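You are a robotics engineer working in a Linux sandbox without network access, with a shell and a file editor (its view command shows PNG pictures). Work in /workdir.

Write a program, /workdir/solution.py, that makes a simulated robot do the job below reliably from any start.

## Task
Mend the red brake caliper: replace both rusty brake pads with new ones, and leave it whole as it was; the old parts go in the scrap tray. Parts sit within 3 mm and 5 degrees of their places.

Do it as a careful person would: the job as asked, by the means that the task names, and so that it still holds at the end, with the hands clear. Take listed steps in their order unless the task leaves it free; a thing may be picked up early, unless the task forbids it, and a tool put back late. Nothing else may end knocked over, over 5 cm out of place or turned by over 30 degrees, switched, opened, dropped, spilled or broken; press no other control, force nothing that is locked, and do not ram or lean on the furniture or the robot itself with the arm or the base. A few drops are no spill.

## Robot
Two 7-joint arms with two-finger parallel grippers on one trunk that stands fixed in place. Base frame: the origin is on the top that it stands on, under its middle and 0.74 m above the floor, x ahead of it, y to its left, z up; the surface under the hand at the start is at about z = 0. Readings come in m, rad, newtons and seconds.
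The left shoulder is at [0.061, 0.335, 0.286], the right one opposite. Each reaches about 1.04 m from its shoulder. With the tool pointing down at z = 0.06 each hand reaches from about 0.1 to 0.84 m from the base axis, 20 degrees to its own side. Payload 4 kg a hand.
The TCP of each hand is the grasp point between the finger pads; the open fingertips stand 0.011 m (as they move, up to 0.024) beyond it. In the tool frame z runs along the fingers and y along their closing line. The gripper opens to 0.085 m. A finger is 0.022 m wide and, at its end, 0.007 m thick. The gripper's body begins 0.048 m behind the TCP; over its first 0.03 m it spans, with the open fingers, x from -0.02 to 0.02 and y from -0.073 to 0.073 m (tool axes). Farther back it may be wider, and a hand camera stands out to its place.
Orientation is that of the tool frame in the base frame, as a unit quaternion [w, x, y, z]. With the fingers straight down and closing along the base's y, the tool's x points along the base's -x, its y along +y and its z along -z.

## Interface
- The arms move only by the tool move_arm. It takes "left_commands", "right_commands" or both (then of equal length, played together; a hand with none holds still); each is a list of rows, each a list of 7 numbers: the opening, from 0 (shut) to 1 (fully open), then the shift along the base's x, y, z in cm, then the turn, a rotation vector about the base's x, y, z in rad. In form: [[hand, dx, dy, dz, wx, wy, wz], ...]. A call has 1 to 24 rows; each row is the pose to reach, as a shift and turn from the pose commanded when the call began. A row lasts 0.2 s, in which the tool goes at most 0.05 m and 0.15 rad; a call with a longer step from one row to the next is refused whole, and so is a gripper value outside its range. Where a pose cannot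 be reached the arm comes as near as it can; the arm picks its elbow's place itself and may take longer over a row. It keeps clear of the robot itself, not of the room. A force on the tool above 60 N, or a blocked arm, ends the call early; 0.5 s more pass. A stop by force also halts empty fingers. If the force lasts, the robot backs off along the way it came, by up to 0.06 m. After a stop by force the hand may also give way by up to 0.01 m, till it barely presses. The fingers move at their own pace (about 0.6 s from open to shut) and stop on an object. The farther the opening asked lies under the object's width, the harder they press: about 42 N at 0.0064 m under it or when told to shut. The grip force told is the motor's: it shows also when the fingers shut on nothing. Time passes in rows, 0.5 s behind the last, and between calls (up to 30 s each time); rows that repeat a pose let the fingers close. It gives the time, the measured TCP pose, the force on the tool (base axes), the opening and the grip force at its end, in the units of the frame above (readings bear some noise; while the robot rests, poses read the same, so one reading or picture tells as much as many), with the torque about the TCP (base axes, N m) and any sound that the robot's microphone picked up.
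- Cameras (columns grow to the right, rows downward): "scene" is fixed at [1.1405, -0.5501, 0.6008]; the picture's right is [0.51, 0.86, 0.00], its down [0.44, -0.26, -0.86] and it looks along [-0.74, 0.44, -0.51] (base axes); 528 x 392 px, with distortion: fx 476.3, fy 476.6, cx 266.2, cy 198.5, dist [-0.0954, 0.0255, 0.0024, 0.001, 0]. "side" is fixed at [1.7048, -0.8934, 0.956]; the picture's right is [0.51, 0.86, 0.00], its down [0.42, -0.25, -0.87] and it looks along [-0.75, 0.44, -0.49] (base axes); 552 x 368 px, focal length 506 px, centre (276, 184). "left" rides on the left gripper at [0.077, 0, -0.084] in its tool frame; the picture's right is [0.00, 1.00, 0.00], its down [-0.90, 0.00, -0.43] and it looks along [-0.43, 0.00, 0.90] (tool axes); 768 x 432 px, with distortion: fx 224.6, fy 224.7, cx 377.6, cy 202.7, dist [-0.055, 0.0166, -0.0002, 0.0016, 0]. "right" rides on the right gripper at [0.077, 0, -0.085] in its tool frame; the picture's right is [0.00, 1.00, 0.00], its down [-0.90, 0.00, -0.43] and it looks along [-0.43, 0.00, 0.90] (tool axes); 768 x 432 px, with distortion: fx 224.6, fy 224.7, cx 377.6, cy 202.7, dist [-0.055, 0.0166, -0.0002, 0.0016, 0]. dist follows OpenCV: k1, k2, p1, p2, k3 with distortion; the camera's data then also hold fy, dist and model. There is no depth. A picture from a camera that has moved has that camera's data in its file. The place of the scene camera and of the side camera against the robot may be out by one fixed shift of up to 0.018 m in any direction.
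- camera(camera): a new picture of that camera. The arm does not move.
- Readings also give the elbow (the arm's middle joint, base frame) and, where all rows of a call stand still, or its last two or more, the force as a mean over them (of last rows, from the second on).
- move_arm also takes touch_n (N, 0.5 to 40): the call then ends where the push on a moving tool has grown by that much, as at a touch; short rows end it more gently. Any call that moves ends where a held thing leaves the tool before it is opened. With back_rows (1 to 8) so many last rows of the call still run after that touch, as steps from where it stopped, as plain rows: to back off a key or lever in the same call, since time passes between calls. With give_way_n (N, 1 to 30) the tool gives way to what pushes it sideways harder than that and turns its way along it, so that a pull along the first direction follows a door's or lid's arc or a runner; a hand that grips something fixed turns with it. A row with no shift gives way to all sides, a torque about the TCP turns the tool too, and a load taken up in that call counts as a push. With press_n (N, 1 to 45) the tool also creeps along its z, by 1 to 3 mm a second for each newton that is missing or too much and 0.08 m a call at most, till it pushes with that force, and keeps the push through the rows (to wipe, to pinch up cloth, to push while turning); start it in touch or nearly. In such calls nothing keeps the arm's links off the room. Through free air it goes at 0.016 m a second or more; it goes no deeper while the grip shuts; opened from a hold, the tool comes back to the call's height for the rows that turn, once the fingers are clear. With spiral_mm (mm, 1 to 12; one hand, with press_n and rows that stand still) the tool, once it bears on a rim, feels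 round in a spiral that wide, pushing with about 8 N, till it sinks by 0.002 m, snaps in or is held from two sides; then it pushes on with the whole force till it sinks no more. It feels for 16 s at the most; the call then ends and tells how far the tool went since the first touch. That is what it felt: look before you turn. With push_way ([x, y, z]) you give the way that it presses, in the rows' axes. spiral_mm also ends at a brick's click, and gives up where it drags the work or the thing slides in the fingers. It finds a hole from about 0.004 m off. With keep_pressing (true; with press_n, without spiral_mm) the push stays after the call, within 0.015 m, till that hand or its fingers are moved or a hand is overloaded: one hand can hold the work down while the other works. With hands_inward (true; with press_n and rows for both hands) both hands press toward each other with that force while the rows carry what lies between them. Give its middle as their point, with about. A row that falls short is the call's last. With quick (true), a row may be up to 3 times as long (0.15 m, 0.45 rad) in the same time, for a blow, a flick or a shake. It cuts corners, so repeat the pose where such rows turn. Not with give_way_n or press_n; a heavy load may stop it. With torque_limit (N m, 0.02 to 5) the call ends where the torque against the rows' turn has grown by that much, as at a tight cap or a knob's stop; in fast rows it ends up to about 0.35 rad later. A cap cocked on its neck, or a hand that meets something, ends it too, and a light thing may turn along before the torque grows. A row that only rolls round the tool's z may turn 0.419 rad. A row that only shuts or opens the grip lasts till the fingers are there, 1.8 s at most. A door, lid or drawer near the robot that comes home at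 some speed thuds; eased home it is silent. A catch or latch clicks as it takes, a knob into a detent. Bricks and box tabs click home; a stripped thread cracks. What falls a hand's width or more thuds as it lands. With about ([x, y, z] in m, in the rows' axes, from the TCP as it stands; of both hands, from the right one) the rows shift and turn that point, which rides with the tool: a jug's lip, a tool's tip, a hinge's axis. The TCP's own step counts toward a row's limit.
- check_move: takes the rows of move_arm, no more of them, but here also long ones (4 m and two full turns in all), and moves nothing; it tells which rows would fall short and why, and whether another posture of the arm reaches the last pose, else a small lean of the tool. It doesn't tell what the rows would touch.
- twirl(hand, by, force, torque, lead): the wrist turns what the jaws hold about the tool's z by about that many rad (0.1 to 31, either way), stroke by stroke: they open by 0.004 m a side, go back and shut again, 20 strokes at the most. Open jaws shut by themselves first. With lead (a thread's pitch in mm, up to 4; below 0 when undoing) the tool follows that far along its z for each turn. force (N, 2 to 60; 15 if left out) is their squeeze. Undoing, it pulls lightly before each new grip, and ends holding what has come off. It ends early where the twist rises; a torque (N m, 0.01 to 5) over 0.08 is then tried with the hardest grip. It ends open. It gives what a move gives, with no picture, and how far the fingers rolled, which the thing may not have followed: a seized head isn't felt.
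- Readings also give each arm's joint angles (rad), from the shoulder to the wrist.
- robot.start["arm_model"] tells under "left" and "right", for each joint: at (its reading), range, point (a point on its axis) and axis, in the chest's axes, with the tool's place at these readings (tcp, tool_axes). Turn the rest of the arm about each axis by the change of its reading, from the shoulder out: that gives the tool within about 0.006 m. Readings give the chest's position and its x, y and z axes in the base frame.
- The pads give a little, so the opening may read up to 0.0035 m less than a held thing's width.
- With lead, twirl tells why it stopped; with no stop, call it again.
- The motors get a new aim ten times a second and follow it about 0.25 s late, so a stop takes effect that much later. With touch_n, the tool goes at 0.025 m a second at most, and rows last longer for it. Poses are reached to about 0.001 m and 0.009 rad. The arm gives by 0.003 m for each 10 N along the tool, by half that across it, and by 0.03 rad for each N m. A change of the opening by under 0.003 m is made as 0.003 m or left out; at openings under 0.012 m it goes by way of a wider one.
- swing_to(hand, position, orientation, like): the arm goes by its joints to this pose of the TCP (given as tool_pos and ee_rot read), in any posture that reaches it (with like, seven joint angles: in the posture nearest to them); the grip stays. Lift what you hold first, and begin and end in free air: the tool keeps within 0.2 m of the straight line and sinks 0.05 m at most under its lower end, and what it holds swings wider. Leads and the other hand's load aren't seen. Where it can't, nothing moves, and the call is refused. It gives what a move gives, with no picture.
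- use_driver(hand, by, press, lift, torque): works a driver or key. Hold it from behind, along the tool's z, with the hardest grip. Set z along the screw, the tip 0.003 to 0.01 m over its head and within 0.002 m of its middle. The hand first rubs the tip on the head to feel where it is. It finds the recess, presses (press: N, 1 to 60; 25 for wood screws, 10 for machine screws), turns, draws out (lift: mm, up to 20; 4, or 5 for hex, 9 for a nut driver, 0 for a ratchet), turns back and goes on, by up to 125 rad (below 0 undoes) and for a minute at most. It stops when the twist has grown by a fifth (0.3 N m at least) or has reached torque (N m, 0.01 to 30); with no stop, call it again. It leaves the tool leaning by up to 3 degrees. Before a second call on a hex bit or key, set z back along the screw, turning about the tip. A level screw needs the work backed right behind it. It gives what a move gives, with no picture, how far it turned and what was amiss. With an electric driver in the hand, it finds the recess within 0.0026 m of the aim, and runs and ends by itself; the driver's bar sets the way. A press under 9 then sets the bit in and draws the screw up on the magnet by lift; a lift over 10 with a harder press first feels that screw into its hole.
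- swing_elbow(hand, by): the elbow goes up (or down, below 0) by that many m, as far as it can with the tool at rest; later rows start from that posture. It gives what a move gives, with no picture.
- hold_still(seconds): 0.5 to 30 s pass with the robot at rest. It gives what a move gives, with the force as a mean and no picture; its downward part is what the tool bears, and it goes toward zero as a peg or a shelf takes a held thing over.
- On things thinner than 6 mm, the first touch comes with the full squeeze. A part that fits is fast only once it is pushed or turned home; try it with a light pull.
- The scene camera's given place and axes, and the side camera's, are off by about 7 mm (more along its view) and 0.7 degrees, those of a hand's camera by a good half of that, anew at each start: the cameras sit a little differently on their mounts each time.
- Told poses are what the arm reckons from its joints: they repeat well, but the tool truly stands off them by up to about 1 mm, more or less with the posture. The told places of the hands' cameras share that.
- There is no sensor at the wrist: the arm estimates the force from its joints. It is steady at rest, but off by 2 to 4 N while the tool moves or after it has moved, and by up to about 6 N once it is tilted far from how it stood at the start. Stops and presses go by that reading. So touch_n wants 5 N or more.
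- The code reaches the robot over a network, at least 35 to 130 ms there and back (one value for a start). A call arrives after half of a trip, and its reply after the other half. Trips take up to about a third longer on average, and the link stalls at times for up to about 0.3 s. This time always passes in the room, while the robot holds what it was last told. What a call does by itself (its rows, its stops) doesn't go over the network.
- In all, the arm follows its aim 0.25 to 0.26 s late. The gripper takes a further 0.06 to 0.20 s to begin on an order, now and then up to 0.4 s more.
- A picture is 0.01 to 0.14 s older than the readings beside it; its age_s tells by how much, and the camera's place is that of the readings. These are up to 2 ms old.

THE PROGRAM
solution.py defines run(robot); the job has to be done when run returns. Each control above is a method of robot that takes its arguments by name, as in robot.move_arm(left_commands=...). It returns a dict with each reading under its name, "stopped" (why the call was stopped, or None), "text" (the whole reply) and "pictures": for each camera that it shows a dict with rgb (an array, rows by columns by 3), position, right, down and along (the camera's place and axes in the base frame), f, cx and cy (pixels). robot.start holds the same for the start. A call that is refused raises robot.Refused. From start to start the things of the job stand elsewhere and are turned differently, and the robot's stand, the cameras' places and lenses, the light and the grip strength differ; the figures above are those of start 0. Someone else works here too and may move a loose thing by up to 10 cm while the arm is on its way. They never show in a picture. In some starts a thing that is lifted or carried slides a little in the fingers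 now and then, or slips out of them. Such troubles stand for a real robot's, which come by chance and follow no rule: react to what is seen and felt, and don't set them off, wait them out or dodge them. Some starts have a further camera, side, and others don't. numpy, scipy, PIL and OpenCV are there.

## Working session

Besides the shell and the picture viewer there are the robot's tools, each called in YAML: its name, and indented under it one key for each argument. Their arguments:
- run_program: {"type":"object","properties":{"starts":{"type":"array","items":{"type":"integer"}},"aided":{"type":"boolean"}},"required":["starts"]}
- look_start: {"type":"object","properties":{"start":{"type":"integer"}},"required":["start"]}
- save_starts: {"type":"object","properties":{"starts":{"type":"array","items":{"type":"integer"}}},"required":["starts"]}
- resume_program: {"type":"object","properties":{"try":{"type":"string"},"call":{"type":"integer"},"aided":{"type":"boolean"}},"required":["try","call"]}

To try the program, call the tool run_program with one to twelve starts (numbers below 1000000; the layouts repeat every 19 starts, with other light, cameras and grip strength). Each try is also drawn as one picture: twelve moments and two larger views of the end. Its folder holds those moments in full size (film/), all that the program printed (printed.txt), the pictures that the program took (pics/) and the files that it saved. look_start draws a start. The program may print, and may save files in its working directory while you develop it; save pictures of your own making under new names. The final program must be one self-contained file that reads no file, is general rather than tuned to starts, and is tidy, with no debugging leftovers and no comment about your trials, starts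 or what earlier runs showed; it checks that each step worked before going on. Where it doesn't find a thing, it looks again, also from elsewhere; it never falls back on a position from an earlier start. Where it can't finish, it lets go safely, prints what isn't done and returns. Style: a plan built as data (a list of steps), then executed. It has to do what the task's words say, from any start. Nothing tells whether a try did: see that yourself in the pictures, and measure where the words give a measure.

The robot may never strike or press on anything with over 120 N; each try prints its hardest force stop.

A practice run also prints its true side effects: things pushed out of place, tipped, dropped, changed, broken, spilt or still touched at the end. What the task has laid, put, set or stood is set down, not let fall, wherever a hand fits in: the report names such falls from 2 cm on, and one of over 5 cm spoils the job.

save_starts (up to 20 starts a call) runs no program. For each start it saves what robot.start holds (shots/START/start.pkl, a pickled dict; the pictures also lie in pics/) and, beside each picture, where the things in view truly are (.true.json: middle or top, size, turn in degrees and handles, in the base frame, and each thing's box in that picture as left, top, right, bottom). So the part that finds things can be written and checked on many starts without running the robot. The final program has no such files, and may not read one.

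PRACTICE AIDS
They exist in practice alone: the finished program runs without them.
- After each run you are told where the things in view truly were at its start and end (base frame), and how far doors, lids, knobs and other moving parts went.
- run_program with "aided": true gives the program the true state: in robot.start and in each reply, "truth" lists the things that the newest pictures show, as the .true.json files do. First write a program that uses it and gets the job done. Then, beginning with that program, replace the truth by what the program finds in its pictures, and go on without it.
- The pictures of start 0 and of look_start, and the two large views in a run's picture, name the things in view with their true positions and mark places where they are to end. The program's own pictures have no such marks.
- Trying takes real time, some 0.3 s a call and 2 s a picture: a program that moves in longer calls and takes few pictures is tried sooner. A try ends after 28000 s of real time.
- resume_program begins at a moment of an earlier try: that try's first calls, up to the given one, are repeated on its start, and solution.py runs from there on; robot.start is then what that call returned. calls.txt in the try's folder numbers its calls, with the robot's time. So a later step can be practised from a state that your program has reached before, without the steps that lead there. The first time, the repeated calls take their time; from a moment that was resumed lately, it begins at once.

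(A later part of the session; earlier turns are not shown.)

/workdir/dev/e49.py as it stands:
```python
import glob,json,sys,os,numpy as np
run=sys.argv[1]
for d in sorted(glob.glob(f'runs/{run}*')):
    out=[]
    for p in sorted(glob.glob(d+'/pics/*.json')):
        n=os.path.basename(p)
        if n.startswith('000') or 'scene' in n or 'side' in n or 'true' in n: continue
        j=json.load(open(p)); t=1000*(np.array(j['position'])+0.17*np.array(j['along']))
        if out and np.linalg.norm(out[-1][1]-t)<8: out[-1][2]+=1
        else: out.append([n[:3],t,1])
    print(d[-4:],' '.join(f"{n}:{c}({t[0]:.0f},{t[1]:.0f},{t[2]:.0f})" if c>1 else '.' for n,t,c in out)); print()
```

View /tmp/m.png

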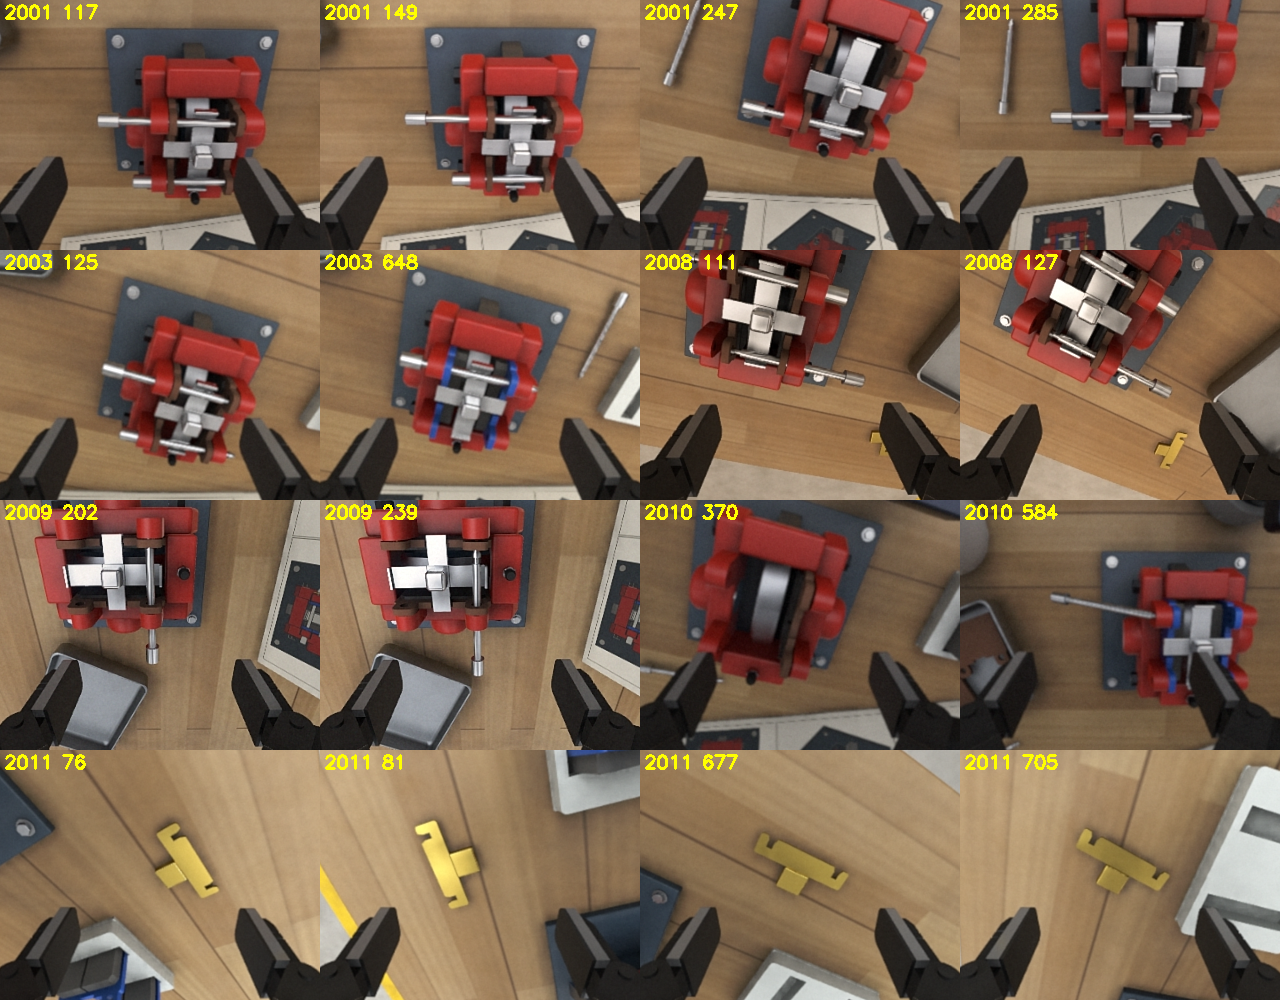

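run_program:
  starts: [2012,2013,2014,2015,2016,2017,2018,2020,2023,2029,2030,2034]
  aided: false

```text
start 2012: the program ran to its end; ended at 1413 s after 715 calls; force stops 0; side effects: none; picture: runs/046_start2012/film.png
truly, at the start (base frame, m): new brake pad middle [0.198, -0.155, 0.036], turned 0.0 degrees; new brake pad middle [0.262, -0.155, 0.036], turned 0.0 degrees; cross spring middle [0.47, -0.135, 0.095], turned 0.0 degrees; pad pin middle [0.472, -0.162, 0.096], turned -92.0 degrees; pad pin middle [0.472, -0.108, 0.096], turned -92.0 degrees; pin clip middle [0.429, -0.135, 0.106], turned 0.0 degrees; rusty brake pad middle [0.448, -0.135, 0.072], turned 0.0 degrees; rusty brake pad middle [0.492, -0.135, 0.072], turned 180.0 degrees; scrap top [0.685, -0.245, 0.004], turned -10.0 degrees; leaflet middle [0.566, 0.148, 0.133], turned 16.0 degrees; scrap tray middle [0.685, -0.245, 0.015], turned -10.0 degrees
truly, at the end (base frame, m): new brake pad middle [0.489, -0.135, 0.072], turned 180.0 degrees; new brake pad middle [0.451, -0.135, 0.072], turned 0.0 degrees; cross spring middle [0.47, -0.135, 0.095], turned 0.0 degrees; pad pin middle [0.471, -0.162, 0.096], turned -89.0 degrees; pad pin middle [0.472, -0.108, 0.096], turned 90.0 degrees; pin clip middle [0.429, -0.135, 0.106], turned 0.0 degrees; rusty brake pad middle [0.73, -0.265, 0.008], turned -14.0 degrees; rusty brake pad middle [0.664, -0.24, 0.008], turned -15.0 degrees; scrap top [0.685, -0.245, 0.004], turned -10.0 degrees; leaflet middle [0.566, 0.148, 0.133], turned 16.0 degrees; scrap tray middle [0.685, -0.245, 0.015], turned -10.0 degrees
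Both pads are replaced and the caliper is whole again.

start 2013: the program ran to its end; ended at 1458 s after 754 calls; force stops 0; side effects: none; picture: runs/046_start2013/film.png
truly, at the start (base frame, m): new brake pad middle [0.802, 0.155, 0.036], turned 180.0 degrees; new brake pad middle [0.738, 0.155, 0.036], turned 180.0 degrees; cross spring middle [0.53, 0.135, 0.095], turned 180.0 degrees; pad pin middle [0.528, 0.162, 0.096], turned 88.0 degrees; pad pin middle [0.528, 0.108, 0.096], turned 88.0 degrees; pin clip middle [0.571, 0.135, 0.106], turned 180.0 degrees; rusty brake pad middle [0.552, 0.135, 0.072], turned 180.0 degrees; rusty brake pad middle [0.508, 0.135, 0.072], turned 0.0 degrees; scrap top [0.256, 0.256, 0.004], turned -154.0 degrees; leaflet middle [0.452, -0.143, 0.133], turned -169.0 degrees
truly, at the end (base frame, m): new brake pad middle [0.549, 0.135, 0.072], turned -180.0 degrees; new brake pad middle [0.511, 0.134, 0.072], turned 0.0 degrees; cross spring middle [0.53, 0.135, 0.095], turned -180.0 degrees; pad pin middle [0.528, 0.162, 0.096], turned -92.0 degrees; pad pin middle [0.528, 0.108, 0.096], turned -90.0 degrees; pin clip middle [0.571, 0.135, 0.106], turned -179.0 degrees; rusty brake pad middle [0.222, 0.226, 0.008], turned -151.0 degrees; rusty brake pad middle [0.276, 0.282, 0.008], turned 107.0 degrees; scrap top [0.256, 0.256, 0.004], turned -154.0 degrees; leaflet middle [0.452, -0.143, 0.133], turned -169.0 degrees; scrap tray middle [0.256, 0.256, 0.015], turned -154.0 degrees
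Both pads are replaced and the caliper is whole again.

start 2014: the program ran to its end; ended at 1273 s after 682 calls; force stops 0; side effects: none; picture: runs/046_start2014/film.png
truly, at the start (base frame, m): new brake pad middle [0.198, -0.155, 0.036], turned 0.0 degrees; new brake pad middle [0.262, -0.155, 0.036], turned 0.0 degrees; cross spring middle [0.47, -0.135, 0.095], turned 0.0 degrees; pad pin middle [0.472, -0.162, 0.096], turned -92.0 degrees; pad pin middle [0.472, -0.108, 0.096], turned -92.0 degrees; pin clip middle [0.429, -0.135, 0.106], turned 0.0 degrees; rusty brake pad middle [0.448, -0.135, 0.072], turned 0.0 degrees; rusty brake pad middle [0.492, -0.135, 0.072], turned 180.0 degrees; scrap top [0.729, -0.093, 0.004], turned -26.0 degrees; leaflet middle [0.569, 0.152, 0.133], turned -4.0 degrees; scrap tray middle [0.729, -0.093, 0.015], turned -26.0 degrees
truly, at the end (base frame, m): new brake pad middle [0.489, -0.135, 0.072], turned -180.0 degrees; new brake pad middle [0.451, -0.135, 0.072], turned 0.0 degrees; cross spring middle [0.47, -0.135, 0.095], turned 1.0 degrees; pad pin middle [0.472, -0.162, 0.096], turned 91.0 degrees; pad pin middle [0.472, -0.108, 0.096], turned 88.0 degrees; pin clip middle [0.429, -0.135, 0.106], turned 0.0 degrees; rusty brake pad middle [0.689, -0.087, 0.008], turned -37.0 degrees; rusty brake pad middle [0.767, -0.087, 0.008], turned 63.0 degrees; scrap top [0.729, -0.093, 0.004], turned -26.0 degrees; leaflet middle [0.569, 0.152, 0.133], turned -4.0 degrees
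Both pads are replaced and the caliper is whole again.

start 2015: the program ran to its end; ended at 1683 s after 853 calls; force stops 0; side effects: none; picture: runs/046_start2015/film.png
truly, at the start (base frame, m): new brake pad middle [0.145, 0.202, 0.036], turned -90.0 degrees; new brake pad middle [0.145, 0.138, 0.036], turned -90.0 degrees; cross spring middle [0.165, -0.07, 0.095], turned -90.0 degrees; pad pin middle [0.138, -0.072, 0.096], turned 178.0 degrees; pad pin middle [0.192, -0.072, 0.096], turned 178.0 degrees; pin clip middle [0.165, -0.029, 0.106], turned -90.0 degrees; rusty brake pad middle [0.165, -0.048, 0.072], turned -90.0 degrees; rusty brake pad middle [0.165, -0.092, 0.072], turned 90.0 degrees; scrap top [0.224, -0.352, 0.004], turned -105.0 degrees; leaflet middle [0.43, 0.022, 0.133], turned -89.0 degrees; scrap tray middle [0.224, -0.352, 0.015], turned -105.0 degrees
truly, at the end (base frame, m): new brake pad middle [0.165, -0.051, 0.072], turned -90.0 degrees; new brake pad middle [0.165, -0.089, 0.072], turned 90.0 degrees; cross spring middle [0.164, -0.07, 0.095], turned -89.0 degrees; pad pin middle [0.138, -0.072, 0.096], turned 0.0 degrees; pad pin middle [0.192, -0.071, 0.096], turned 0.0 degrees; pin clip middle [0.165, -0.029, 0.106], turned -89.0 degrees; rusty brake pad middle [0.246, -0.318, 0.008], turned -107.0 degrees; rusty brake pad middle [0.21, -0.381, 0.008], turned 166.0 degrees; scrap top [0.224, -0.352, 0.004], turned -105.0 degrees; leaflet middle [0.43, 0.022, 0.133], turned -89.0 degrees
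Both pads are replaced and the caliper is whole again.

start 2016: the program ran to its end; ended at 1270 s after 659 calls; force stops 0; side effects: none; picture: runs/046_start2016/film.png
truly, at the start (base frame, m): new brake pad middle [0.198, -0.155, 0.036], turned 0.0 degrees; new brake pad middle [0.262, -0.155, 0.036], turned 0.0 degrees; cross spring middle [0.47, -0.135, 0.095], turned 0.0 degrees; pad pin middle [0.472, -0.162, 0.096], turned -92.0 degrees; pad pin middle [0.472, -0.108, 0.096], turned -92.0 degrees; pin clip middle [0.429, -0.135, 0.106], turned 0.0 degrees; rusty brake pad middle [0.448, -0.135, 0.072], turned 0.0 degrees; rusty brake pad middle [0.492, -0.135, 0.072], turned 180.0 degrees; scrap top [0.692, -0.103, 0.004], turned 31.0 degrees; leaflet middle [0.515, 0.154, 0.133], turned -9.0 degrees; scrap tray middle [0.692, -0.103, 0.015], turned 31.0 degrees
truly, at the end (base frame, m): new brake pad middle [0.489, -0.135, 0.072], turned 180.0 degrees; new brake pad middle [0.451, -0.136, 0.072], turned 0.0 degrees; cross spring middle [0.47, -0.136, 0.095], turned 0.0 degrees; pad pin middle [0.471, -0.162, 0.096], turned -90.0 degrees; pad pin middle [0.472, -0.108, 0.096], turned -89.0 degrees; pin clip middle [0.429, -0.135, 0.106], turned 0.0 degrees; rusty brake pad middle [0.664, -0.134, 0.008], turned 133.0 degrees; rusty brake pad middle [0.72, -0.087, 0.008], turned 133.0 degrees; scrap top [0.692, -0.103, 0.004], turned 31.0 degrees; leaflet middle [0.515, 0.154, 0.133], turned -9.0 degrees; scrap tray middle [0.692, -0.103, 0.015], turned 31.0 degrees
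Both pads are replaced and the caliper is whole again.

start 2017: the program ran to its end; ended at 1476 s after 795 calls; force stops 0; side effects: none; picture: runs/046_start2017/film.png
truly, at the start (base frame, m): new brake pad middle [0.198, -0.155, 0.036], turned 0.0 degrees; new brake pad middle [0.262, -0.155, 0.036], turned 0.0 degrees; cross spring middle [0.47, -0.135, 0.095], turned 0.0 degrees; pad pin middle [0.472, -0.162, 0.096], turned -92.0 degrees; pad pin middle [0.472, -0.108, 0.096], turned -92.0 degrees; pin clip middle [0.429, -0.135, 0.106], turned 0.0 degrees; rusty brake pad middle [0.448, -0.135, 0.072], turned 0.0 degrees; rusty brake pad middle [0.492, -0.135, 0.072], turned 180.0 degrees; scrap top [0.68, -0.135, 0.004], turned -20.0 degrees; leaflet middle [0.415, 0.112, 0.133], turned -11.0 degrees; scrap tray middle [0.68, -0.135, 0.015], turned -20.0 degrees
truly, at the end (base frame, m): new brake pad middle [0.489, -0.135, 0.072], turned 180.0 degrees; new brake pad middle [0.451, -0.135, 0.072], turned 0.0 degrees; cross spring middle [0.47, -0.135, 0.095], turned 0.0 degrees; pad pin middle [0.472, -0.162, 0.096], turned 90.0 degrees; pad pin middle [0.472, -0.108, 0.096], turned -89.0 degrees; pin clip middle [0.429, -0.135, 0.106], turned 0.0 degrees; rusty brake pad middle [0.651, -0.123, 0.012], turned -16.0 degrees; rusty brake pad middle [0.716, -0.126, 0.008], turned 77.0 degrees; scrap top [0.68, -0.135, 0.004], turned -20.0 degrees; leaflet middle [0.415, 0.112, 0.133], turned -11.0 degrees; scrap tray middle [0.68, -0.135, 0.015], turned -20.0 degrees
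Both pads are replaced and the caliper is whole again.

start 2018: the program ran to its end; ended at 1107 s after 562 calls; force stops 0; side effects: none; picture: runs/046_start2018/film.png
truly, at the start (base frame, m): new brake pad middle [0.198, -0.155, 0.036], turned 0.0 degrees; new brake pad middle [0.262, -0.155, 0.036], turned 0.0 degrees; cross spring middle [0.47, -0.135, 0.095], turned 0.0 degrees; pad pin middle [0.472, -0.162, 0.096], turned -92.0 degrees; pad pin middle [0.472, -0.108, 0.096], turned -92.0 degrees; pin clip middle [0.429, -0.135, 0.106], turned 0.0 degrees; rusty brake pad middle [0.448, -0.135, 0.072], turned 0.0 degrees; rusty brake pad middle [0.492, -0.135, 0.072], turned 180.0 degrees; scrap top [0.699, -0.152, 0.004], turned 28.0 degrees; leaflet middle [0.419, 0.154, 0.133], turned 17.0 degrees; scrap tray middle [0.699, -0.152, 0.015], turned 28.0 degrees
truly, at the end (base frame, m): new brake pad middle [0.489, -0.136, 0.072], turned 180.0 degrees; new brake pad middle [0.451, -0.135, 0.072], turned 0.0 degrees; cross spring middle [0.47, -0.135, 0.095], turned 0.0 degrees; pad pin middle [0.471, -0.162, 0.096], turned -90.0 degrees; pad pin middle [0.472, -0.108, 0.096], turned 90.0 degrees; pin clip middle [0.429, -0.135, 0.106], turned 0.0 degrees; rusty brake pad middle [0.737, -0.119, 0.008], turned -3.0 degrees; rusty brake pad middle [0.68, -0.18, 0.008], turned 177.0 degrees; scrap top [0.699, -0.152, 0.004], turned 28.0 degrees; leaflet middle [0.419, 0.154, 0.133], turned 17.0 degrees; scrap tray middle [0.699, -0.152, 0.015], turned 28.0 degrees
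Both pads are replaced and the caliper is whole again.

start 2020: the program ran to its end; ended at 1440 s after 771 calls; force stops 0; side effects: none; picture: runs/046_start2020/film.png
truly, at the start (base frame, m): new brake pad middle [0.802, 0.155, 0.036], turned 180.0 degrees; new brake pad middle [0.738, 0.155, 0.036], turned 180.0 degrees; cross spring middle [0.53, 0.135, 0.095], turned 180.0 degrees; pad pin middle [0.528, 0.162, 0.096], turned 88.0 degrees; pad pin middle [0.528, 0.108, 0.096], turned 88.0 degrees; pin clip middle [0.571, 0.135, 0.106], turned 180.0 degrees; rusty brake pad middle [0.552, 0.135, 0.072], turned 180.0 degrees; rusty brake pad middle [0.508, 0.135, 0.072], turned 0.0 degrees; scrap top [0.256, 0.244, 0.004], turned -162.0 degrees; leaflet middle [0.57, -0.138, 0.133], turned -169.0 degrees; scrap tray middle [0.256, 0.244, 0.015], turned -162.0 degrees
truly, at the end (base frame, m): new brake pad middle [0.549, 0.136, 0.072], turned -180.0 degrees; new brake pad middle [0.511, 0.135, 0.072], turned 0.0 degrees; cross spring middle [0.53, 0.135, 0.095], turned -179.0 degrees; pad pin middle [0.528, 0.162, 0.096], turned -90.0 degrees; pad pin middle [0.528, 0.108, 0.096], turned -90.0 degrees; pin clip middle [0.571, 0.135, 0.106], turned 179.0 degrees; rusty brake pad middle [0.22, 0.221, 0.011], turned 19.0 degrees; rusty brake pad middle [0.278, 0.268, 0.008], turned 50.0 degrees; scrap top [0.255, 0.244, 0.004], turned -162.0 degrees; scrap tray middle [0.255, 0.244, 0.015], turned -162.0 degrees; leaflet middle [0.57, -0.138, 0.133], turned -169.0 degrees
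Both pads are replaced and the caliper is whole again.

start 2023: the program ran to its end; ended at 1402 s after 728 calls; force stops 0; side effects: none; picture: runs/046_start2023/film.png
truly, at the start (base frame, m): new brake pad middle [0.802, 0.155, 0.036], turned 180.0 degrees; new brake pad middle [0.738, 0.155, 0.036], turned 180.0 degrees; cross spring middle [0.53, 0.135, 0.095], turned 180.0 degrees; pad pin middle [0.528, 0.162, 0.096], turned 88.0 degrees; pad pin middle [0.528, 0.108, 0.096], turned 88.0 degrees; pin clip middle [0.571, 0.135, 0.106], turned 180.0 degrees; rusty brake pad middle [0.552, 0.135, 0.072], turned 180.0 degrees; rusty brake pad middle [0.508, 0.135, 0.072], turned 0.0 degrees; scrap top [0.227, 0.252, 0.004], turned 170.0 degrees; leaflet middle [0.63, -0.085, 0.133], turned -164.0 degrees
truly, at the end (base frame, m): new brake pad middle [0.549, 0.135, 0.072], turned -180.0 degrees; new brake pad middle [0.511, 0.135, 0.072], turned 0.0 degrees; cross spring middle [0.53, 0.136, 0.095], turned 180.0 degrees; pad pin middle [0.528, 0.162, 0.096], turned -90.0 degrees; pad pin middle [0.528, 0.108, 0.096], turned -90.0 degrees; pin clip middle [0.571, 0.135, 0.106], turned -180.0 degrees; rusty brake pad middle [0.187, 0.247, 0.011], turned -9.0 degrees; rusty brake pad middle [0.253, 0.248, 0.008], turned -52.0 degrees; scrap top [0.227, 0.252, 0.004], turned 170.0 degrees; leaflet middle [0.63, -0.085, 0.133], turned -164.0 degrees; scrap tray middle [0.227, 0.252, 0.015], turned 170.0 degrees
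Both pads are replaced and the caliper is whole again.

start 2029: the program ran to its end; ended at 1141 s after 464 calls; force stops 0; side effects: none; picture: runs/046_start2029/film.png
truly, at the start (base frame, m): new brake pad middle [0.145, 0.202, 0.036], turned -90.0 degrees; new brake pad middle [0.145, 0.138, 0.036], turned -90.0 degrees; cross spring middle [0.165, -0.07, 0.095], turned -90.0 degrees; pad pin middle [0.138, -0.072, 0.096], turned 178.0 degrees; pad pin middle [0.192, -0.072, 0.096], turned 178.0 degrees; pin clip middle [0.165, -0.029, 0.106], turned -90.0 degrees; rusty brake pad middle [0.165, -0.048, 0.072], turned -90.0 degrees; rusty brake pad middle [0.165, -0.092, 0.072], turned 90.0 degrees; scrap top [0.22, -0.335, 0.004], turned -69.0 degrees; leaflet middle [0.418, 0.055, 0.133], turned -69.0 degrees; scrap tray middle [0.22, -0.335, 0.015], turned -69.0 degrees
truly, at the end (base frame, m): new brake pad middle [0.145, 0.202, 0.036], turned -90.0 degrees; new brake pad middle [0.145, 0.138, 0.036], turned -90.0 degrees; cross spring middle [0.165, -0.07, 0.095], turned -90.0 degrees; pad pin middle [0.138, -0.072, 0.096], turned 180.0 degrees; pad pin middle [0.192, -0.072, 0.096], turned 180.0 degrees; pin clip middle [0.499, -0.48, 0.003], turned 120.0 degrees; rusty brake pad middle [0.165, -0.048, 0.072], turned -90.0 degrees; rusty brake pad middle [0.165, -0.092, 0.072], turned 90.0 degrees; scrap top [0.22, -0.335, 0.004], turned -69.0 degrees; leaflet middle [0.418, 0.055, 0.133], turned -69.0 degrees
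Stopped, because the first pin is out of reach. Not done: draw the first pin; draw the second pin; lift the spring off; scrap the first old pad; scrap the second old pad; fit the first new pad; fit the second new pad; put the spring back; push the first pin home; push the second pin home; snap the clip on.

start 2030: the program ran to its end; ended at 1287 s after 664 calls; force stops 0; side effects: none; picture: runs/046_start2030/film.png
truly, at the start (base frame, m): new brake pad middle [0.802, 0.155, 0.036], turned 180.0 degrees; new brake pad middle [0.738, 0.155, 0.036], turned 180.0 degrees; cross spring middle [0.53, 0.135, 0.095], turned 180.0 degrees; pad pin middle [0.528, 0.162, 0.096], turned 88.0 degrees; pad pin middle [0.528, 0.108, 0.096], turned 88.0 degrees; pin clip middle [0.571, 0.135, 0.106], turned 180.0 degrees; rusty brake pad middle [0.552, 0.135, 0.072], turned 180.0 degrees; rusty brake pad middle [0.508, 0.135, 0.072], turned 0.0 degrees; scrap top [0.308, 0.218, 0.004], turned -164.0 degrees; leaflet middle [0.453, -0.174, 0.133], turned -168.0 degrees; scrap tray middle [0.308, 0.218, 0.015], turned -164.0 degrees
truly, at the end (base frame, m): new brake pad middle [0.549, 0.135, 0.072], turned 180.0 degrees; new brake pad middle [0.511, 0.135, 0.072], turned 0.0 degrees; cross spring middle [0.53, 0.135, 0.095], turned 180.0 degrees; pad pin middle [0.528, 0.162, 0.096], turned -92.0 degrees; pad pin middle [0.528, 0.108, 0.096], turned 89.0 degrees; pin clip middle [0.571, 0.135, 0.106], turned 180.0 degrees; rusty brake pad middle [0.272, 0.196, 0.011], turned 16.0 degrees; rusty brake pad middle [0.334, 0.233, 0.008], turned 36.0 degrees; scrap top [0.308, 0.218, 0.004], turned -164.0 degrees; scrap tray middle [0.308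, 0.218, 0.015], turned -164.0 degrees; leaflet middle [0.453, -0.174, 0.133], turned -168.0 degrees
Both pads are replaced and the caliper is whole again.

start 2034: the program ran to its end; ended at 2565 s after 1089 calls; force stops 0; side effects: none; picture: runs/046_start2034/film.png
truly, at the start (base frame, m): new brake pad middle [0.145, 0.202, 0.036], turned -90.0 degrees; new brake pad middle [0.145, 0.138, 0.036], turned -90.0 degrees; cross spring middle [0.165, -0.07, 0.095], turned -90.0 degrees; pad pin middle [0.138, -0.072, 0.096], turned 178.0 degrees; pad pin middle [0.192, -0.072, 0.096], turned 178.0 degrees; pin clip middle [0.165, -0.029, 0.106], turned -90.0 degrees; rusty brake pad middle [0.165, -0.048, 0.072], turned -90.0 degrees; rusty brake pad middle [0.165, -0.092, 0.072], turned 90.0 degrees; scrap top [0.224, -0.352, 0.004], turned -105.0 degrees; leaflet middle [0.43, 0.022, 0.133], turned -89.0 degrees; scrap tray middle [0.224, -0.352, 0.015], turned -105.0 degrees
truly, at the end (base frame, m): new brake pad middle [0.165, -0.051, 0.072], turned -90.0 degrees; new brake pad middle [0.165, -0.089, 0.072], turned 90.0 degrees; cross spring middle [0.165, -0.07, 0.095], turned -90.0 degrees; pad pin middle [0.134, -0.149, 0.077], turned 3.0 degrees; pad pin middle [0.222, 0.064, 0.004], turned -123.0 degrees; pin clip middle [0.5, -0.419, 0.003], turned -148.0 degrees; rusty brake pad middle [0.226, -0.394, 0.008], turned 74.0 degrees; rusty brake pad middle [0.215, -0.318, 0.008], turned 166.0 degrees; scrap top [0.224, -0.352, 0.004], turned -105.0 degrees; leaflet middle [0.43, 0.022, 0.133], turned -89.0 degrees
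Stopped, because the first pin is out of reach. Not done: push the first pin home; push the second pin home; snap the clip on.
```

```bash
cd /workdir; python3 dev/e49.py 046_start2029 | cut -c1-600; python3 dev/e49.py 046_start2034; python3 dev/e49.py 046_start2015; cat dev/mock2.py; cat dev/hooks.py; sed -n '/^def body_shape/,/^def /p' src/b_models.py; sed -n '/^def hand_shape/,/^def /p' src/b_models.py
```

```text
2029 . . . . . . 035:4(166,-68,66) 045:2(165,-29,107) 079:2(500,-480,13) 086:142(137,-72,95)

2034 . . . . . . 038:4(166,-70,65) 050:2(164,-29,106) 084:2(500,-419,12) 092:2(137,-73,96) 100:45(133,-148,76) 134:12(134,-103,94) 261:4(239,138,11) 271:2(191,-72,96) 305:4(191,-106,96) 361:2(220,59,10) 366:2(165,-70,95) 387:2(381,-320,11) 394:2(164,-92,72) . . . . 433:2(164,-47,73) . . 463:2(226,-388,29) 471:2(143,140,36) . 502:2(164,-89,73) 508:2(144,202,36) . 535:2(179,-560,33) . 572:2(165,-50,74) 578:2(379,-320,11) . 611:2(164,-70,95) 616:2(239,139,4) . 653:4(139,-139,97) 665:24(133,-144,77) 750:4(131,-152,74) 767:63(133,-143,78)

2015 . . . . . . 041:4(166,-68,65) 051:2(166,-28,107) 084:2(440,-581,13) 093:2(139,-72,95) 127:4(138,-105,96) 186:2(241,100,9) 191:2(193,-72,96) 226:4(193,-106,96) 285:2(360,-420,9) 292:2(166,-70,95) 317:2(400,-302,11) 323:2(166,-92,73) . . . . 364:2(166,-46,73) . 388:4(165,-50,73) . . 428:4(244,-323,29) 441:2(144,140,36) . 473:2(165,-89,76) 479:2(144,202,36) . 505:2(440,-421,32) . 536:2(167,-53,73) 542:2(400,-301,12) . 573:2(165,-69,95) 578:2(240,99,4) . . 629:2(139,-126,96) 652:2(138,-71,96) 658:2(363,-419,4) . . 716:2(194,-138,96) 734:4(194,-71,96) 792:2(192,-90,96) 810:6(194,-71,97) 873:2(439,-581,3) . 911:2(165,-28,107)

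# run:part:step:calls -> measures the part, then plays the step with ideal physics
exec(open('/workdir/dev/lib.py').read())
np.set_printoptions(precision=1,suppress=True,linewidth=190)
_search=search
def mock(job,steps,verbose=True):
    w=job.worker; hand=w.hand
    S=dict(rows=0,bad=0,w=0,worst=99)
    def play(poses,**k):
        P=np.array(poses); a=hand.posture(P); room=np.minimum(a-hand.limits[:,0],hand.limits[:,1]-a); room[:,3]=np.minimum(room[:,3],a[:,3]-0.1)
        if room.min()<0: print('      UNREACHABLE',P[room.min(1).argmin()][:3,3],a[room.min(1).argmin()])
        m=job.bench.clearance(apply(P,hand_points(round(hand.width))),[job.bench.body]).min()
        if m<-12: print('      mast/hill',m,P[-1][:3,3])
        if w.held and P[:,2,3].max()>S.get('top',(0,))[0]: S['top']=(round(P[:,2,3].max()),w.held.name.replace(' ','_'),*P[P[:,2,3].argmax()][:2,3].round())
        S['rows']+=len(poses); hand.aim=hand.pose=poses[-1]; hand.angles=a[-1]; hand.width=max(hand.opening,S['w']); hand.heard='snap'; return True
    hand.play=play; hand.swing=lambda g:play([g]); hand.opening=85
    g0=w.grasp
    def grasp(part,grip): S['w']=grip.width; g0(part,grip)
    w.grasp=grasp; w.picture=lambda:None; globals()['search']=lambda *a:(1,1); hand.is_wound=lambda:False; job.track_tray=lambda v:True
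    r0=w.release
    def release(): w.expect(); r0(); S['w']=0
    w.release=release
    def set_down(goal):
        p=w.held; hand.move(goal@w.grip.pose); w.release(); p.pose=p.toppled()[0][0] if 'old' not in p.name else goal@turn('y',np.degrees(np.arcsin(goal[2,2]))*-np.sign(goal[2,0]))
        p.pose=raised(p.pose,-apply(p.pose,p.corners)[:,2].min()+3*('old' in p.name))
    w.set_down=set_down
    f0=w.feel
    def feel(*g,**k):
        r=f0(*g,**k); p=w.held
        if p is not None and p.seat is not None and p.is_at(p.seat,16,5) and p.pose[2,3]<p.seat[2,3]-1: hand.move(raised(hand.aim,p.seat[2,3]-p.pose[2,3])); w.expect()
        return r
    w.feel=feel
    def shove(ax,d): hand.move(ax@shift(-d)@inv(ax)@hand.aim)
    w.shove=shove
    def find(p,sides):
        n=len(w.look(p.centre,170,2,p))
        if n<2: print('      views',n)
        if isinstance(p,Pin): p.unroll()
        if p.is_seated(): p.pose=p.seat
    job.find=find
    def take(part,grip):
        if not w.held: w.grasp(part,grip); w.lift()
    job.take=take; c0=w.pair
    def choose(part,*a,**k):
        t=time.time(); r=c0(part,*a,**k)
        if sys._getframe(1).f_code.co_name not in ('choose','put_aside') or len(a)==3 and sys._getframe(1).f_code.co_name=='put_aside': return r
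        if not r: print('   none %.0fs'%(time.time()-t))
        elif verbose:
            A=(w.held.pose if w.held else part.pose)@r[0].pose; B=r[1]@r[0].pose
            print('   grip',r[0].pose[:3,3],'w',r[0].width,'c %.1f'%r[0].cost,'z',A[:3,2],'goal',r[1][:3,3],'z',B[:3,2],'strain %.1f'%hand.strain(B),'%.1fs'%(time.time()-t))
        return r
    w.pair=choose; t0=time.time()
    for step in steps:
        print(step.words)
        try: job.perform(step)
        except GiveUp as e: print('GIVE UP',step.words,e); break
    print('cpu %.0f'%(time.time()-t0),*S.get('top',()))
_rec=Job.recover
def recover(j):
    print('   MISHAP',sys.exc_info()[1]); j.n=getattr(j,'n',0)+1
    if j.n>3: raise GiveUp('mock')
    _rec(j)
Job.recover=recover
for a in sys.argv[1:]:
    if ':' not in a:
        d=pickle.load(open(f'/workdir/runs/{a}/step0.pkl','rb')); _jobs.clear(); job,v=load(a,[c for c in calls(a) if c>d['calls']][1]); print('##',a,int(a.split('start')[1])%19); mock(job,PLAN); continue
    run,name,ks,cs=a.split(':')[:4]; run=run if '_' in run else '028_start'+run; cs=[int(c) for c in cs.split(',')]; _jobs.clear(); search=_search
    vs=[load(run,x)[1] for x in cs]; job=load(run,cs[0])[0]; p=job.parts[name]; job.worker.held=None
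    ok=job.measure(p,vs); t=true(vs[0],p); print('##',a,ok,p.centre,'err',t and p.centre-1e3*np.array(t['centre']),'ypr',Rotation.from_matrix(p.pose[:3,:3]).as_euler('ZYX',True))
    mock(job,[PLAN[int(k)] for k in ks.split(',')])


# ---- dev hooks
import pickle, time, traceback, os
import warnings; warnings.filterwarnings("ignore", message="Gimbal")
np.set_printoptions(precision=1, suppress=True, linewidth=200)
_LOG = open("log.txt", "w"); _S = dict(calls=0, t=0, truth=[], pics=0, job=None, depth=0)
def log(*a):
    print(f"{_S['calls']:4d} {_S['t']:6.1f} " + "  " * _S['depth'] + " ".join(f"{x:.2f}" if isinstance(x, (float, np.floating)) else str(x) for x in a), file=_LOG, flush=True)
class Spy:
    def __init__(s, robot, start): s.r, s.start, s.Refused = robot, start, robot.Refused
    def __getattr__(s, name):
        if name.startswith('__'): raise AttributeError(name)
        def call(**k):
            try: r = getattr(s.r, name)(**k)
            except s.Refused as e: log("REFUSED", name, str(e)[:200]); raise
            _S['calls'] += 1; _S['t'] = r.get('time_s', _S['t'])
            if name == 'camera':
                t = r.get('truth') or []; _S['truth'] = t['things'] if isinstance(t, dict) else t; _S['pics'] += 1
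            side = 'left' if 'left_commands' in k or k.get('hand') == 'left' else 'right'
            extra = [l[:150] for l in r['text'].split('\n') if 'heard' in l or 'out of reach' in l or 'refus' in l]
            stop = r['stopped'] or ''
            if (stop or extra) and name != 'camera':
                log("  !", name, 1000 * np.array(r[side + '_tool_pos']), np.array(r[side + '_force']), f"touch {k.get('touch_n')}" if 'asked' in stop else stop[:110], *extra)
            return r
        return call
_NAMES = {'clip': 'pin clip', 'spring': 'cross spring', 'pin': 'pad pin', 'old pad': 'rusty brake pad', 'new pad': 'new brake pad', 'scrap tray': 'scrap tray'}
def terr(p):
    name = [v for k, v in _NAMES.items() if p.name.endswith(k)]
    ts = [t for t in _S['truth'] if name and t['name'] == name[0]]
    if not ts or p.pose is None: return ''
    t = min(ts, key=lambda t: norm(1e3 * np.array(t['centre']) - p.centre))
    return f"err {p.centre - 1e3 * np.array(t['centre'])} true yaw {t['yaw']} tilt {t['tilt']}"
def show(p):
    if p.pose is None: return 'None'
    s = f"{p.centre} ypr {Rotation.from_matrix(p.pose[:3, :3]).as_euler('ZYX', True)}"
    if getattr(p, 'seat', None) is not None and norm(p.seat[:3, 3] - p.pose[:3, 3]) < 110: s += f" seat {(inv(p.seat) @ p.pose)[:3, 3]}"
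    return s + ' ' + terr(p)
def trace(cls, name, after=None, before=None):
    f = getattr(cls, name)
    def g(self, *a, **k):
        if before: before(self, *a)
        _S['depth'] += bool(before); t0 = time.process_time()
        try: r = f(self, *a, **k)
        except (Mishap, GiveUp) as e:
            if not getattr(e, 'logged', 0): log("MISHAP in", name, e); e.logged = 1
            raise
        finally: _S['depth'] -= bool(before)
        if after: after(self, r, *a)
        if time.process_time() - t0 > 12 and not before: log("slow", name, time.process_time() - t0)
        return r
    setattr(cls, name, g)
def state(job):
    w = job.worker
    return dict(poses={t.name: (t.pose, getattr(t, 'seat', None)) for t in job.bench.things}, lens=w.lens, wood=w.wood, side=w.hand.side, aim=w.hand.aim,
                opening=w.hand.opening, held=w.held and w.held.name, grip=w.grip and tuple(w.grip), calls=_S['calls'], pose=w.hand.pose, width=w.hand.width, angles=w.hand.angles,
                maps=[np.packbits(job.bench.wood), np.packbits(job.bench.free)])
def restore(job, d):
    for t in job.bench.things: t.pose, t.seat = d['poses'].get(t.name, (t.pose, None))
    b = job.bench; b.wood = np.unpackbits(d['maps'][0]).reshape(b.free.shape) > 0; b.learn([])
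    hand = [h for h in job.hands if h.side == d['side']][0]; w = job.worker = Worker(hand, b)
    w.lens, w.wood, hand.aim, hand.opening, w.held, w.grip = d['lens'], d['wood'], d['aim'], d['opening'], job.parts.get(d['held']), d['grip'] and Grip(*d['grip'])
    hand.pose, hand.width, hand.angles = d['pose'], d['width'], d['angles']
def _picture(self):
    p = self.robot.camera(camera=self.side)["pictures"][self.side]
    if _S['job'] and _S['job'].worker:
        os.makedirs('v', exist_ok=True)
        pickle.dump(dict(p, rgb=cv2.imencode('.png', p['rgb'])[1].ravel(), state=state(_S['job']), truth=_S['truth']), open(f"v/{_S['calls']:04d}.pkl", 'wb'))
    return p
Hand.picture = _picture
_best_fit, _search = best_fit, search
def best_fit(thing, *a, **k):
    r = _best_fit(thing, *a, **k); log("  fit", thing.name, r, show(thing)); return r
def search(thing, *a, **k):
    r = _search(thing, *a, **k); log("  search", thing.name, *r, show(thing)); return r
def _step(job, step):
    log("=====", step.words, 'cpu', time.process_time(), 'pics', _S['pics']); pickle.dump(state(job), open(f"step{[s.words for s in PLAN].index(step.words)}.pkl", 'wb'))
def _choice(w, r, part, *a):
    if not r: return log("choose: none")
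    tool = r[1] @ r[0].pose
    log("choose grip", r[0].pose[:3, 3], r[0].pose[:3, 2] * 10, 'w', r[0].width, 'cost', r[0].cost, 'goal', r[1][:3, 3], 'tool z', tool[:3, 2] * 10, 'q', w.hand.posture(tool))
trace(Job, 'perform', before=_step)
trace(Job, 'calibrate', lambda j, r, *a: log("calibrate", r, show(j.caliper), gap(np.eye(4), j.worker.lens) * [1, 1, 1, 57, 57, 57]))
trace(Job, 'measure', lambda j, r, p, v: log("measure", p.name, r, show(p)))
trace(Job, 'recover', before=lambda j: log("recover"))
trace(Job, 'find', before=lambda j, p, n: log("find", p.name))
trace(Worker, 'choose', _choice)
trace(Worker, 'pair', lambda w, r, p, *a: len(a) == 5 and _choice(w, r, p))
trace(Job, 'drag', before=lambda j, p: log('drag', p.name))
trace(Worker, 'grasp', lambda w, r, p, g: log("grasped", p.name, w.hand.pose[:3, 3], 'w', w.hand.width, 'q', w.hand.angles))
trace(Worker, 'release', before=lambda w: log("release", w.held.name, show(w.held).split(' err')[0], w.hand.force))
trace(Worker, 'twist', lambda w, r, ax, d, *a: log("twist", d, '->', r, w.hand.force))
trace(Worker, 'shove', lambda w, r, ax, d: log("shove", d, (inv(ax) @ w.hand.pose)[:3, 3], w.hand.force))
trace(Job, 'judge', lambda j, r, *a: log("  judge", r[0]))
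_feel = Worker.feel
def feel(w, *g, **k):
    r = _feel(w, *g, **k)
    if not r and w.held and w.held.seat is not None and norm(w.held.pose[:3, 3] - w.held.seat[:3, 3]) < 120: log("felt", w.held.name, (inv(w.held.seat) @ w.held.pose)[:3, 3], k.get('force'))
    return r
Worker.feel = feel
_shove = Worker.shove
def shove(w, ax, d):
    move = w.hand.move
    def m(*g, **k): r = move(*g, **k); log("   shoving", (inv(ax) @ w.hand.pose)[:3, 3], w.hand.force @ ax[:3, :3]); return r
    w.hand.move = m
    try: _shove(w, ax, d)
    finally: del w.hand.move
Worker.shove = shove
for _n in ('start', 'fit', 'take', 'put_aside', 'scrap', 'draw', 'insert'):
    for _k, _s in enumerate(PLAN):
        if _s.act is getattr(Job, _n): PLAN[_k] = _s._replace(act=lambda j, p, _n=_n: getattr(j, _n)(p))
    trace(Job, _n)
trace(Worker, 'go'); trace(Worker, 'viewpoints'); trace(Job, 'spot')
import sys
_LINES = set()
def _line(code, n):
    if code.co_filename.endswith('solution.py'): _LINES.add(n)
    return sys.monitoring.DISABLE
try:
    sys.monitoring.use_tool_id(3, 'cov'); sys.monitoring.register_callback(3, sys.monitoring.events.LINE, _line); sys.monitoring.set_events(3, sys.monitoring.events.LINE)
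except Exception as e: log('no coverage', e)
_play, _lift = Hand.play, Worker.lift
def lift(w):
    r = _S['rng']; _S['drop'] = None
    if r.random() < DROPS and _S.get('drops', 0) < 6 and w.held.name != _S.get('dropped'):
        _S['drop'] = r.uniform(15, 68) if r.random() < 0.5 else r.uniform(75, 220); _S['from'] = w.hand.pose[:3, 3]; _S['what'] = w.held
    _S['slide'] = (r.uniform(20, 200), r.uniform(3, 9), w.held, w.hand.pose[:3, 3]) if r.random() < SLIDES and w.held.name != _S.get('slid') else None
    return _lift(w)
def play(hand, poses, **o):
    w = _S['job'] and _S['job'].worker
    sl = _S.get('slide')
    if sl and w.held is not sl[2]: _S['slide'] = None
    elif sl and norm(poses[-1][:3, 3] - sl[3]) > sl[0]:
        y = hand.pose[:3, 1]; up = (np.array([0, 0, 1.]) - y * y[2]) * sl[1] * (0.4 if 'pin' in w.held.name else 1); _S['slide'] = None; _S['slid'] = w.held.name
        w.grip = w.grip._replace(pose=w.grip.pose @ inv(hand.pose) @ shift(*-up) @ hand.pose); log('INJECTED SLIDE', w.held.name, up)
    if w and w.hand is hand and w.held and _S.get('drop') is not None and w.held is _S['what']:
        far = [k for k, p in enumerate(poses) if norm(p[:3, 3] - _S['from']) > _S['drop']]
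        if far:
            if not _play(hand, poses[:far[0] + 1], **o): return False
            _S['drop'] = None; _S['drops'] = _S.get('drops', 0) + 1; _S['dropped'] = w.held.name; log('INJECTED DROP', w.held.name, hand.pose[:3, 3])
            hand.opening = min(w.grip.width + 10, 85); _play(hand, [hand.aim] * 5); hand.opening = 0; _play(hand, [hand.aim])
            hand.stopped = 'injected'; hand.text += ' left the tool'; return False
    if not (w and w.held): _S['drop'] = None
    return _play(hand, poses, **o)
Hand.play, Worker.lift = play, lift
_init, _survey, _run = Job.__init__, Job.survey, run
def _new_init(self, robot): _init(self, robot); _S['job'] = self
Job.__init__ = _new_init
def run(robot):
    global PLAN
    start = robot.start
    if RESUME[0]:
        d = pickle.load(open(f"/workdir/{RESUME[0]}/step{RESUME[1]}.pkl", 'rb')); start = pickle.load(open(f"/workdir/{RESUME[0]}/start.pkl", 'rb'))
        if len(RESUME) > 2 and RESUME[2]: d = pickle.load(open(f"/workdir/{RESUME[0]}/v/{RESUME[2]:04d}.pkl", 'rb'))['state']
        _S['calls'] = d['calls']; Job.survey = lambda job: restore(job, d); done = PLAN[:RESUME[1]]
        _perform = Job.perform; Job.perform = lambda job, step: None if step in done and not _S.get('on') else (_S.update(on=1), _perform(job, step))
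    pickle.dump({k: v for k, v in start.items()}, open('start.pkl', 'wb'))
    _S['rng'] = np.random.default_rng(int(start['pictures']['scene']['rgb'].astype(int).sum()) + SEED)
    if UNTIL is not None: PLAN = PLAN[:UNTIL]
    try: _run(Spy(robot, start))
    except Exception: log(traceback.format_exc()); print(traceback.format_exc()[-900:])
    pickle.dump(_LINES, open('lines.pkl', 'wb'))
    log("end cpu", time.process_time(), 'pics', _S['pics'])
def body_shape(shoulders):
    """The robot's mast and the columns of its arms."""
    return [Solid("body", lathe(2, (0, 0), (0, 55), (110, 55)), crisp=False),
            Solid("body", lathe(2, (0, 0), (100, 25)), lathe(2, (-100, 0), (800, 25)), crisp=False),
            *(Solid("body", lathe(2, (x, y), (0, 95), (z + 60, 95)), crisp=False) for x, y, z in shoulders)]


def tray_shape():
def hand_shape(opening):
    tip, solids = fingertip(opening), [Solid("hand", box(both(38), both(40), (-80, -55)), crisp=False)]
    for s in SIDES:
        y = s * opening / 2
        solids += [Solid("hand", box(both(11), (y, y + s * 7), (tip - 38, tip)), crisp=False),
                   Solid("hand", box(both(12), (y + s * 5, y + s * 12), [tip - 8]),
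                         box(both(20), (y + s * 2, y + s * 32), [tip - 40]),
                         box(both(20), (s * 10, s * 73), (-60, -48)), crisp=False)]
    return solids


def surface(solids, spacing):
```

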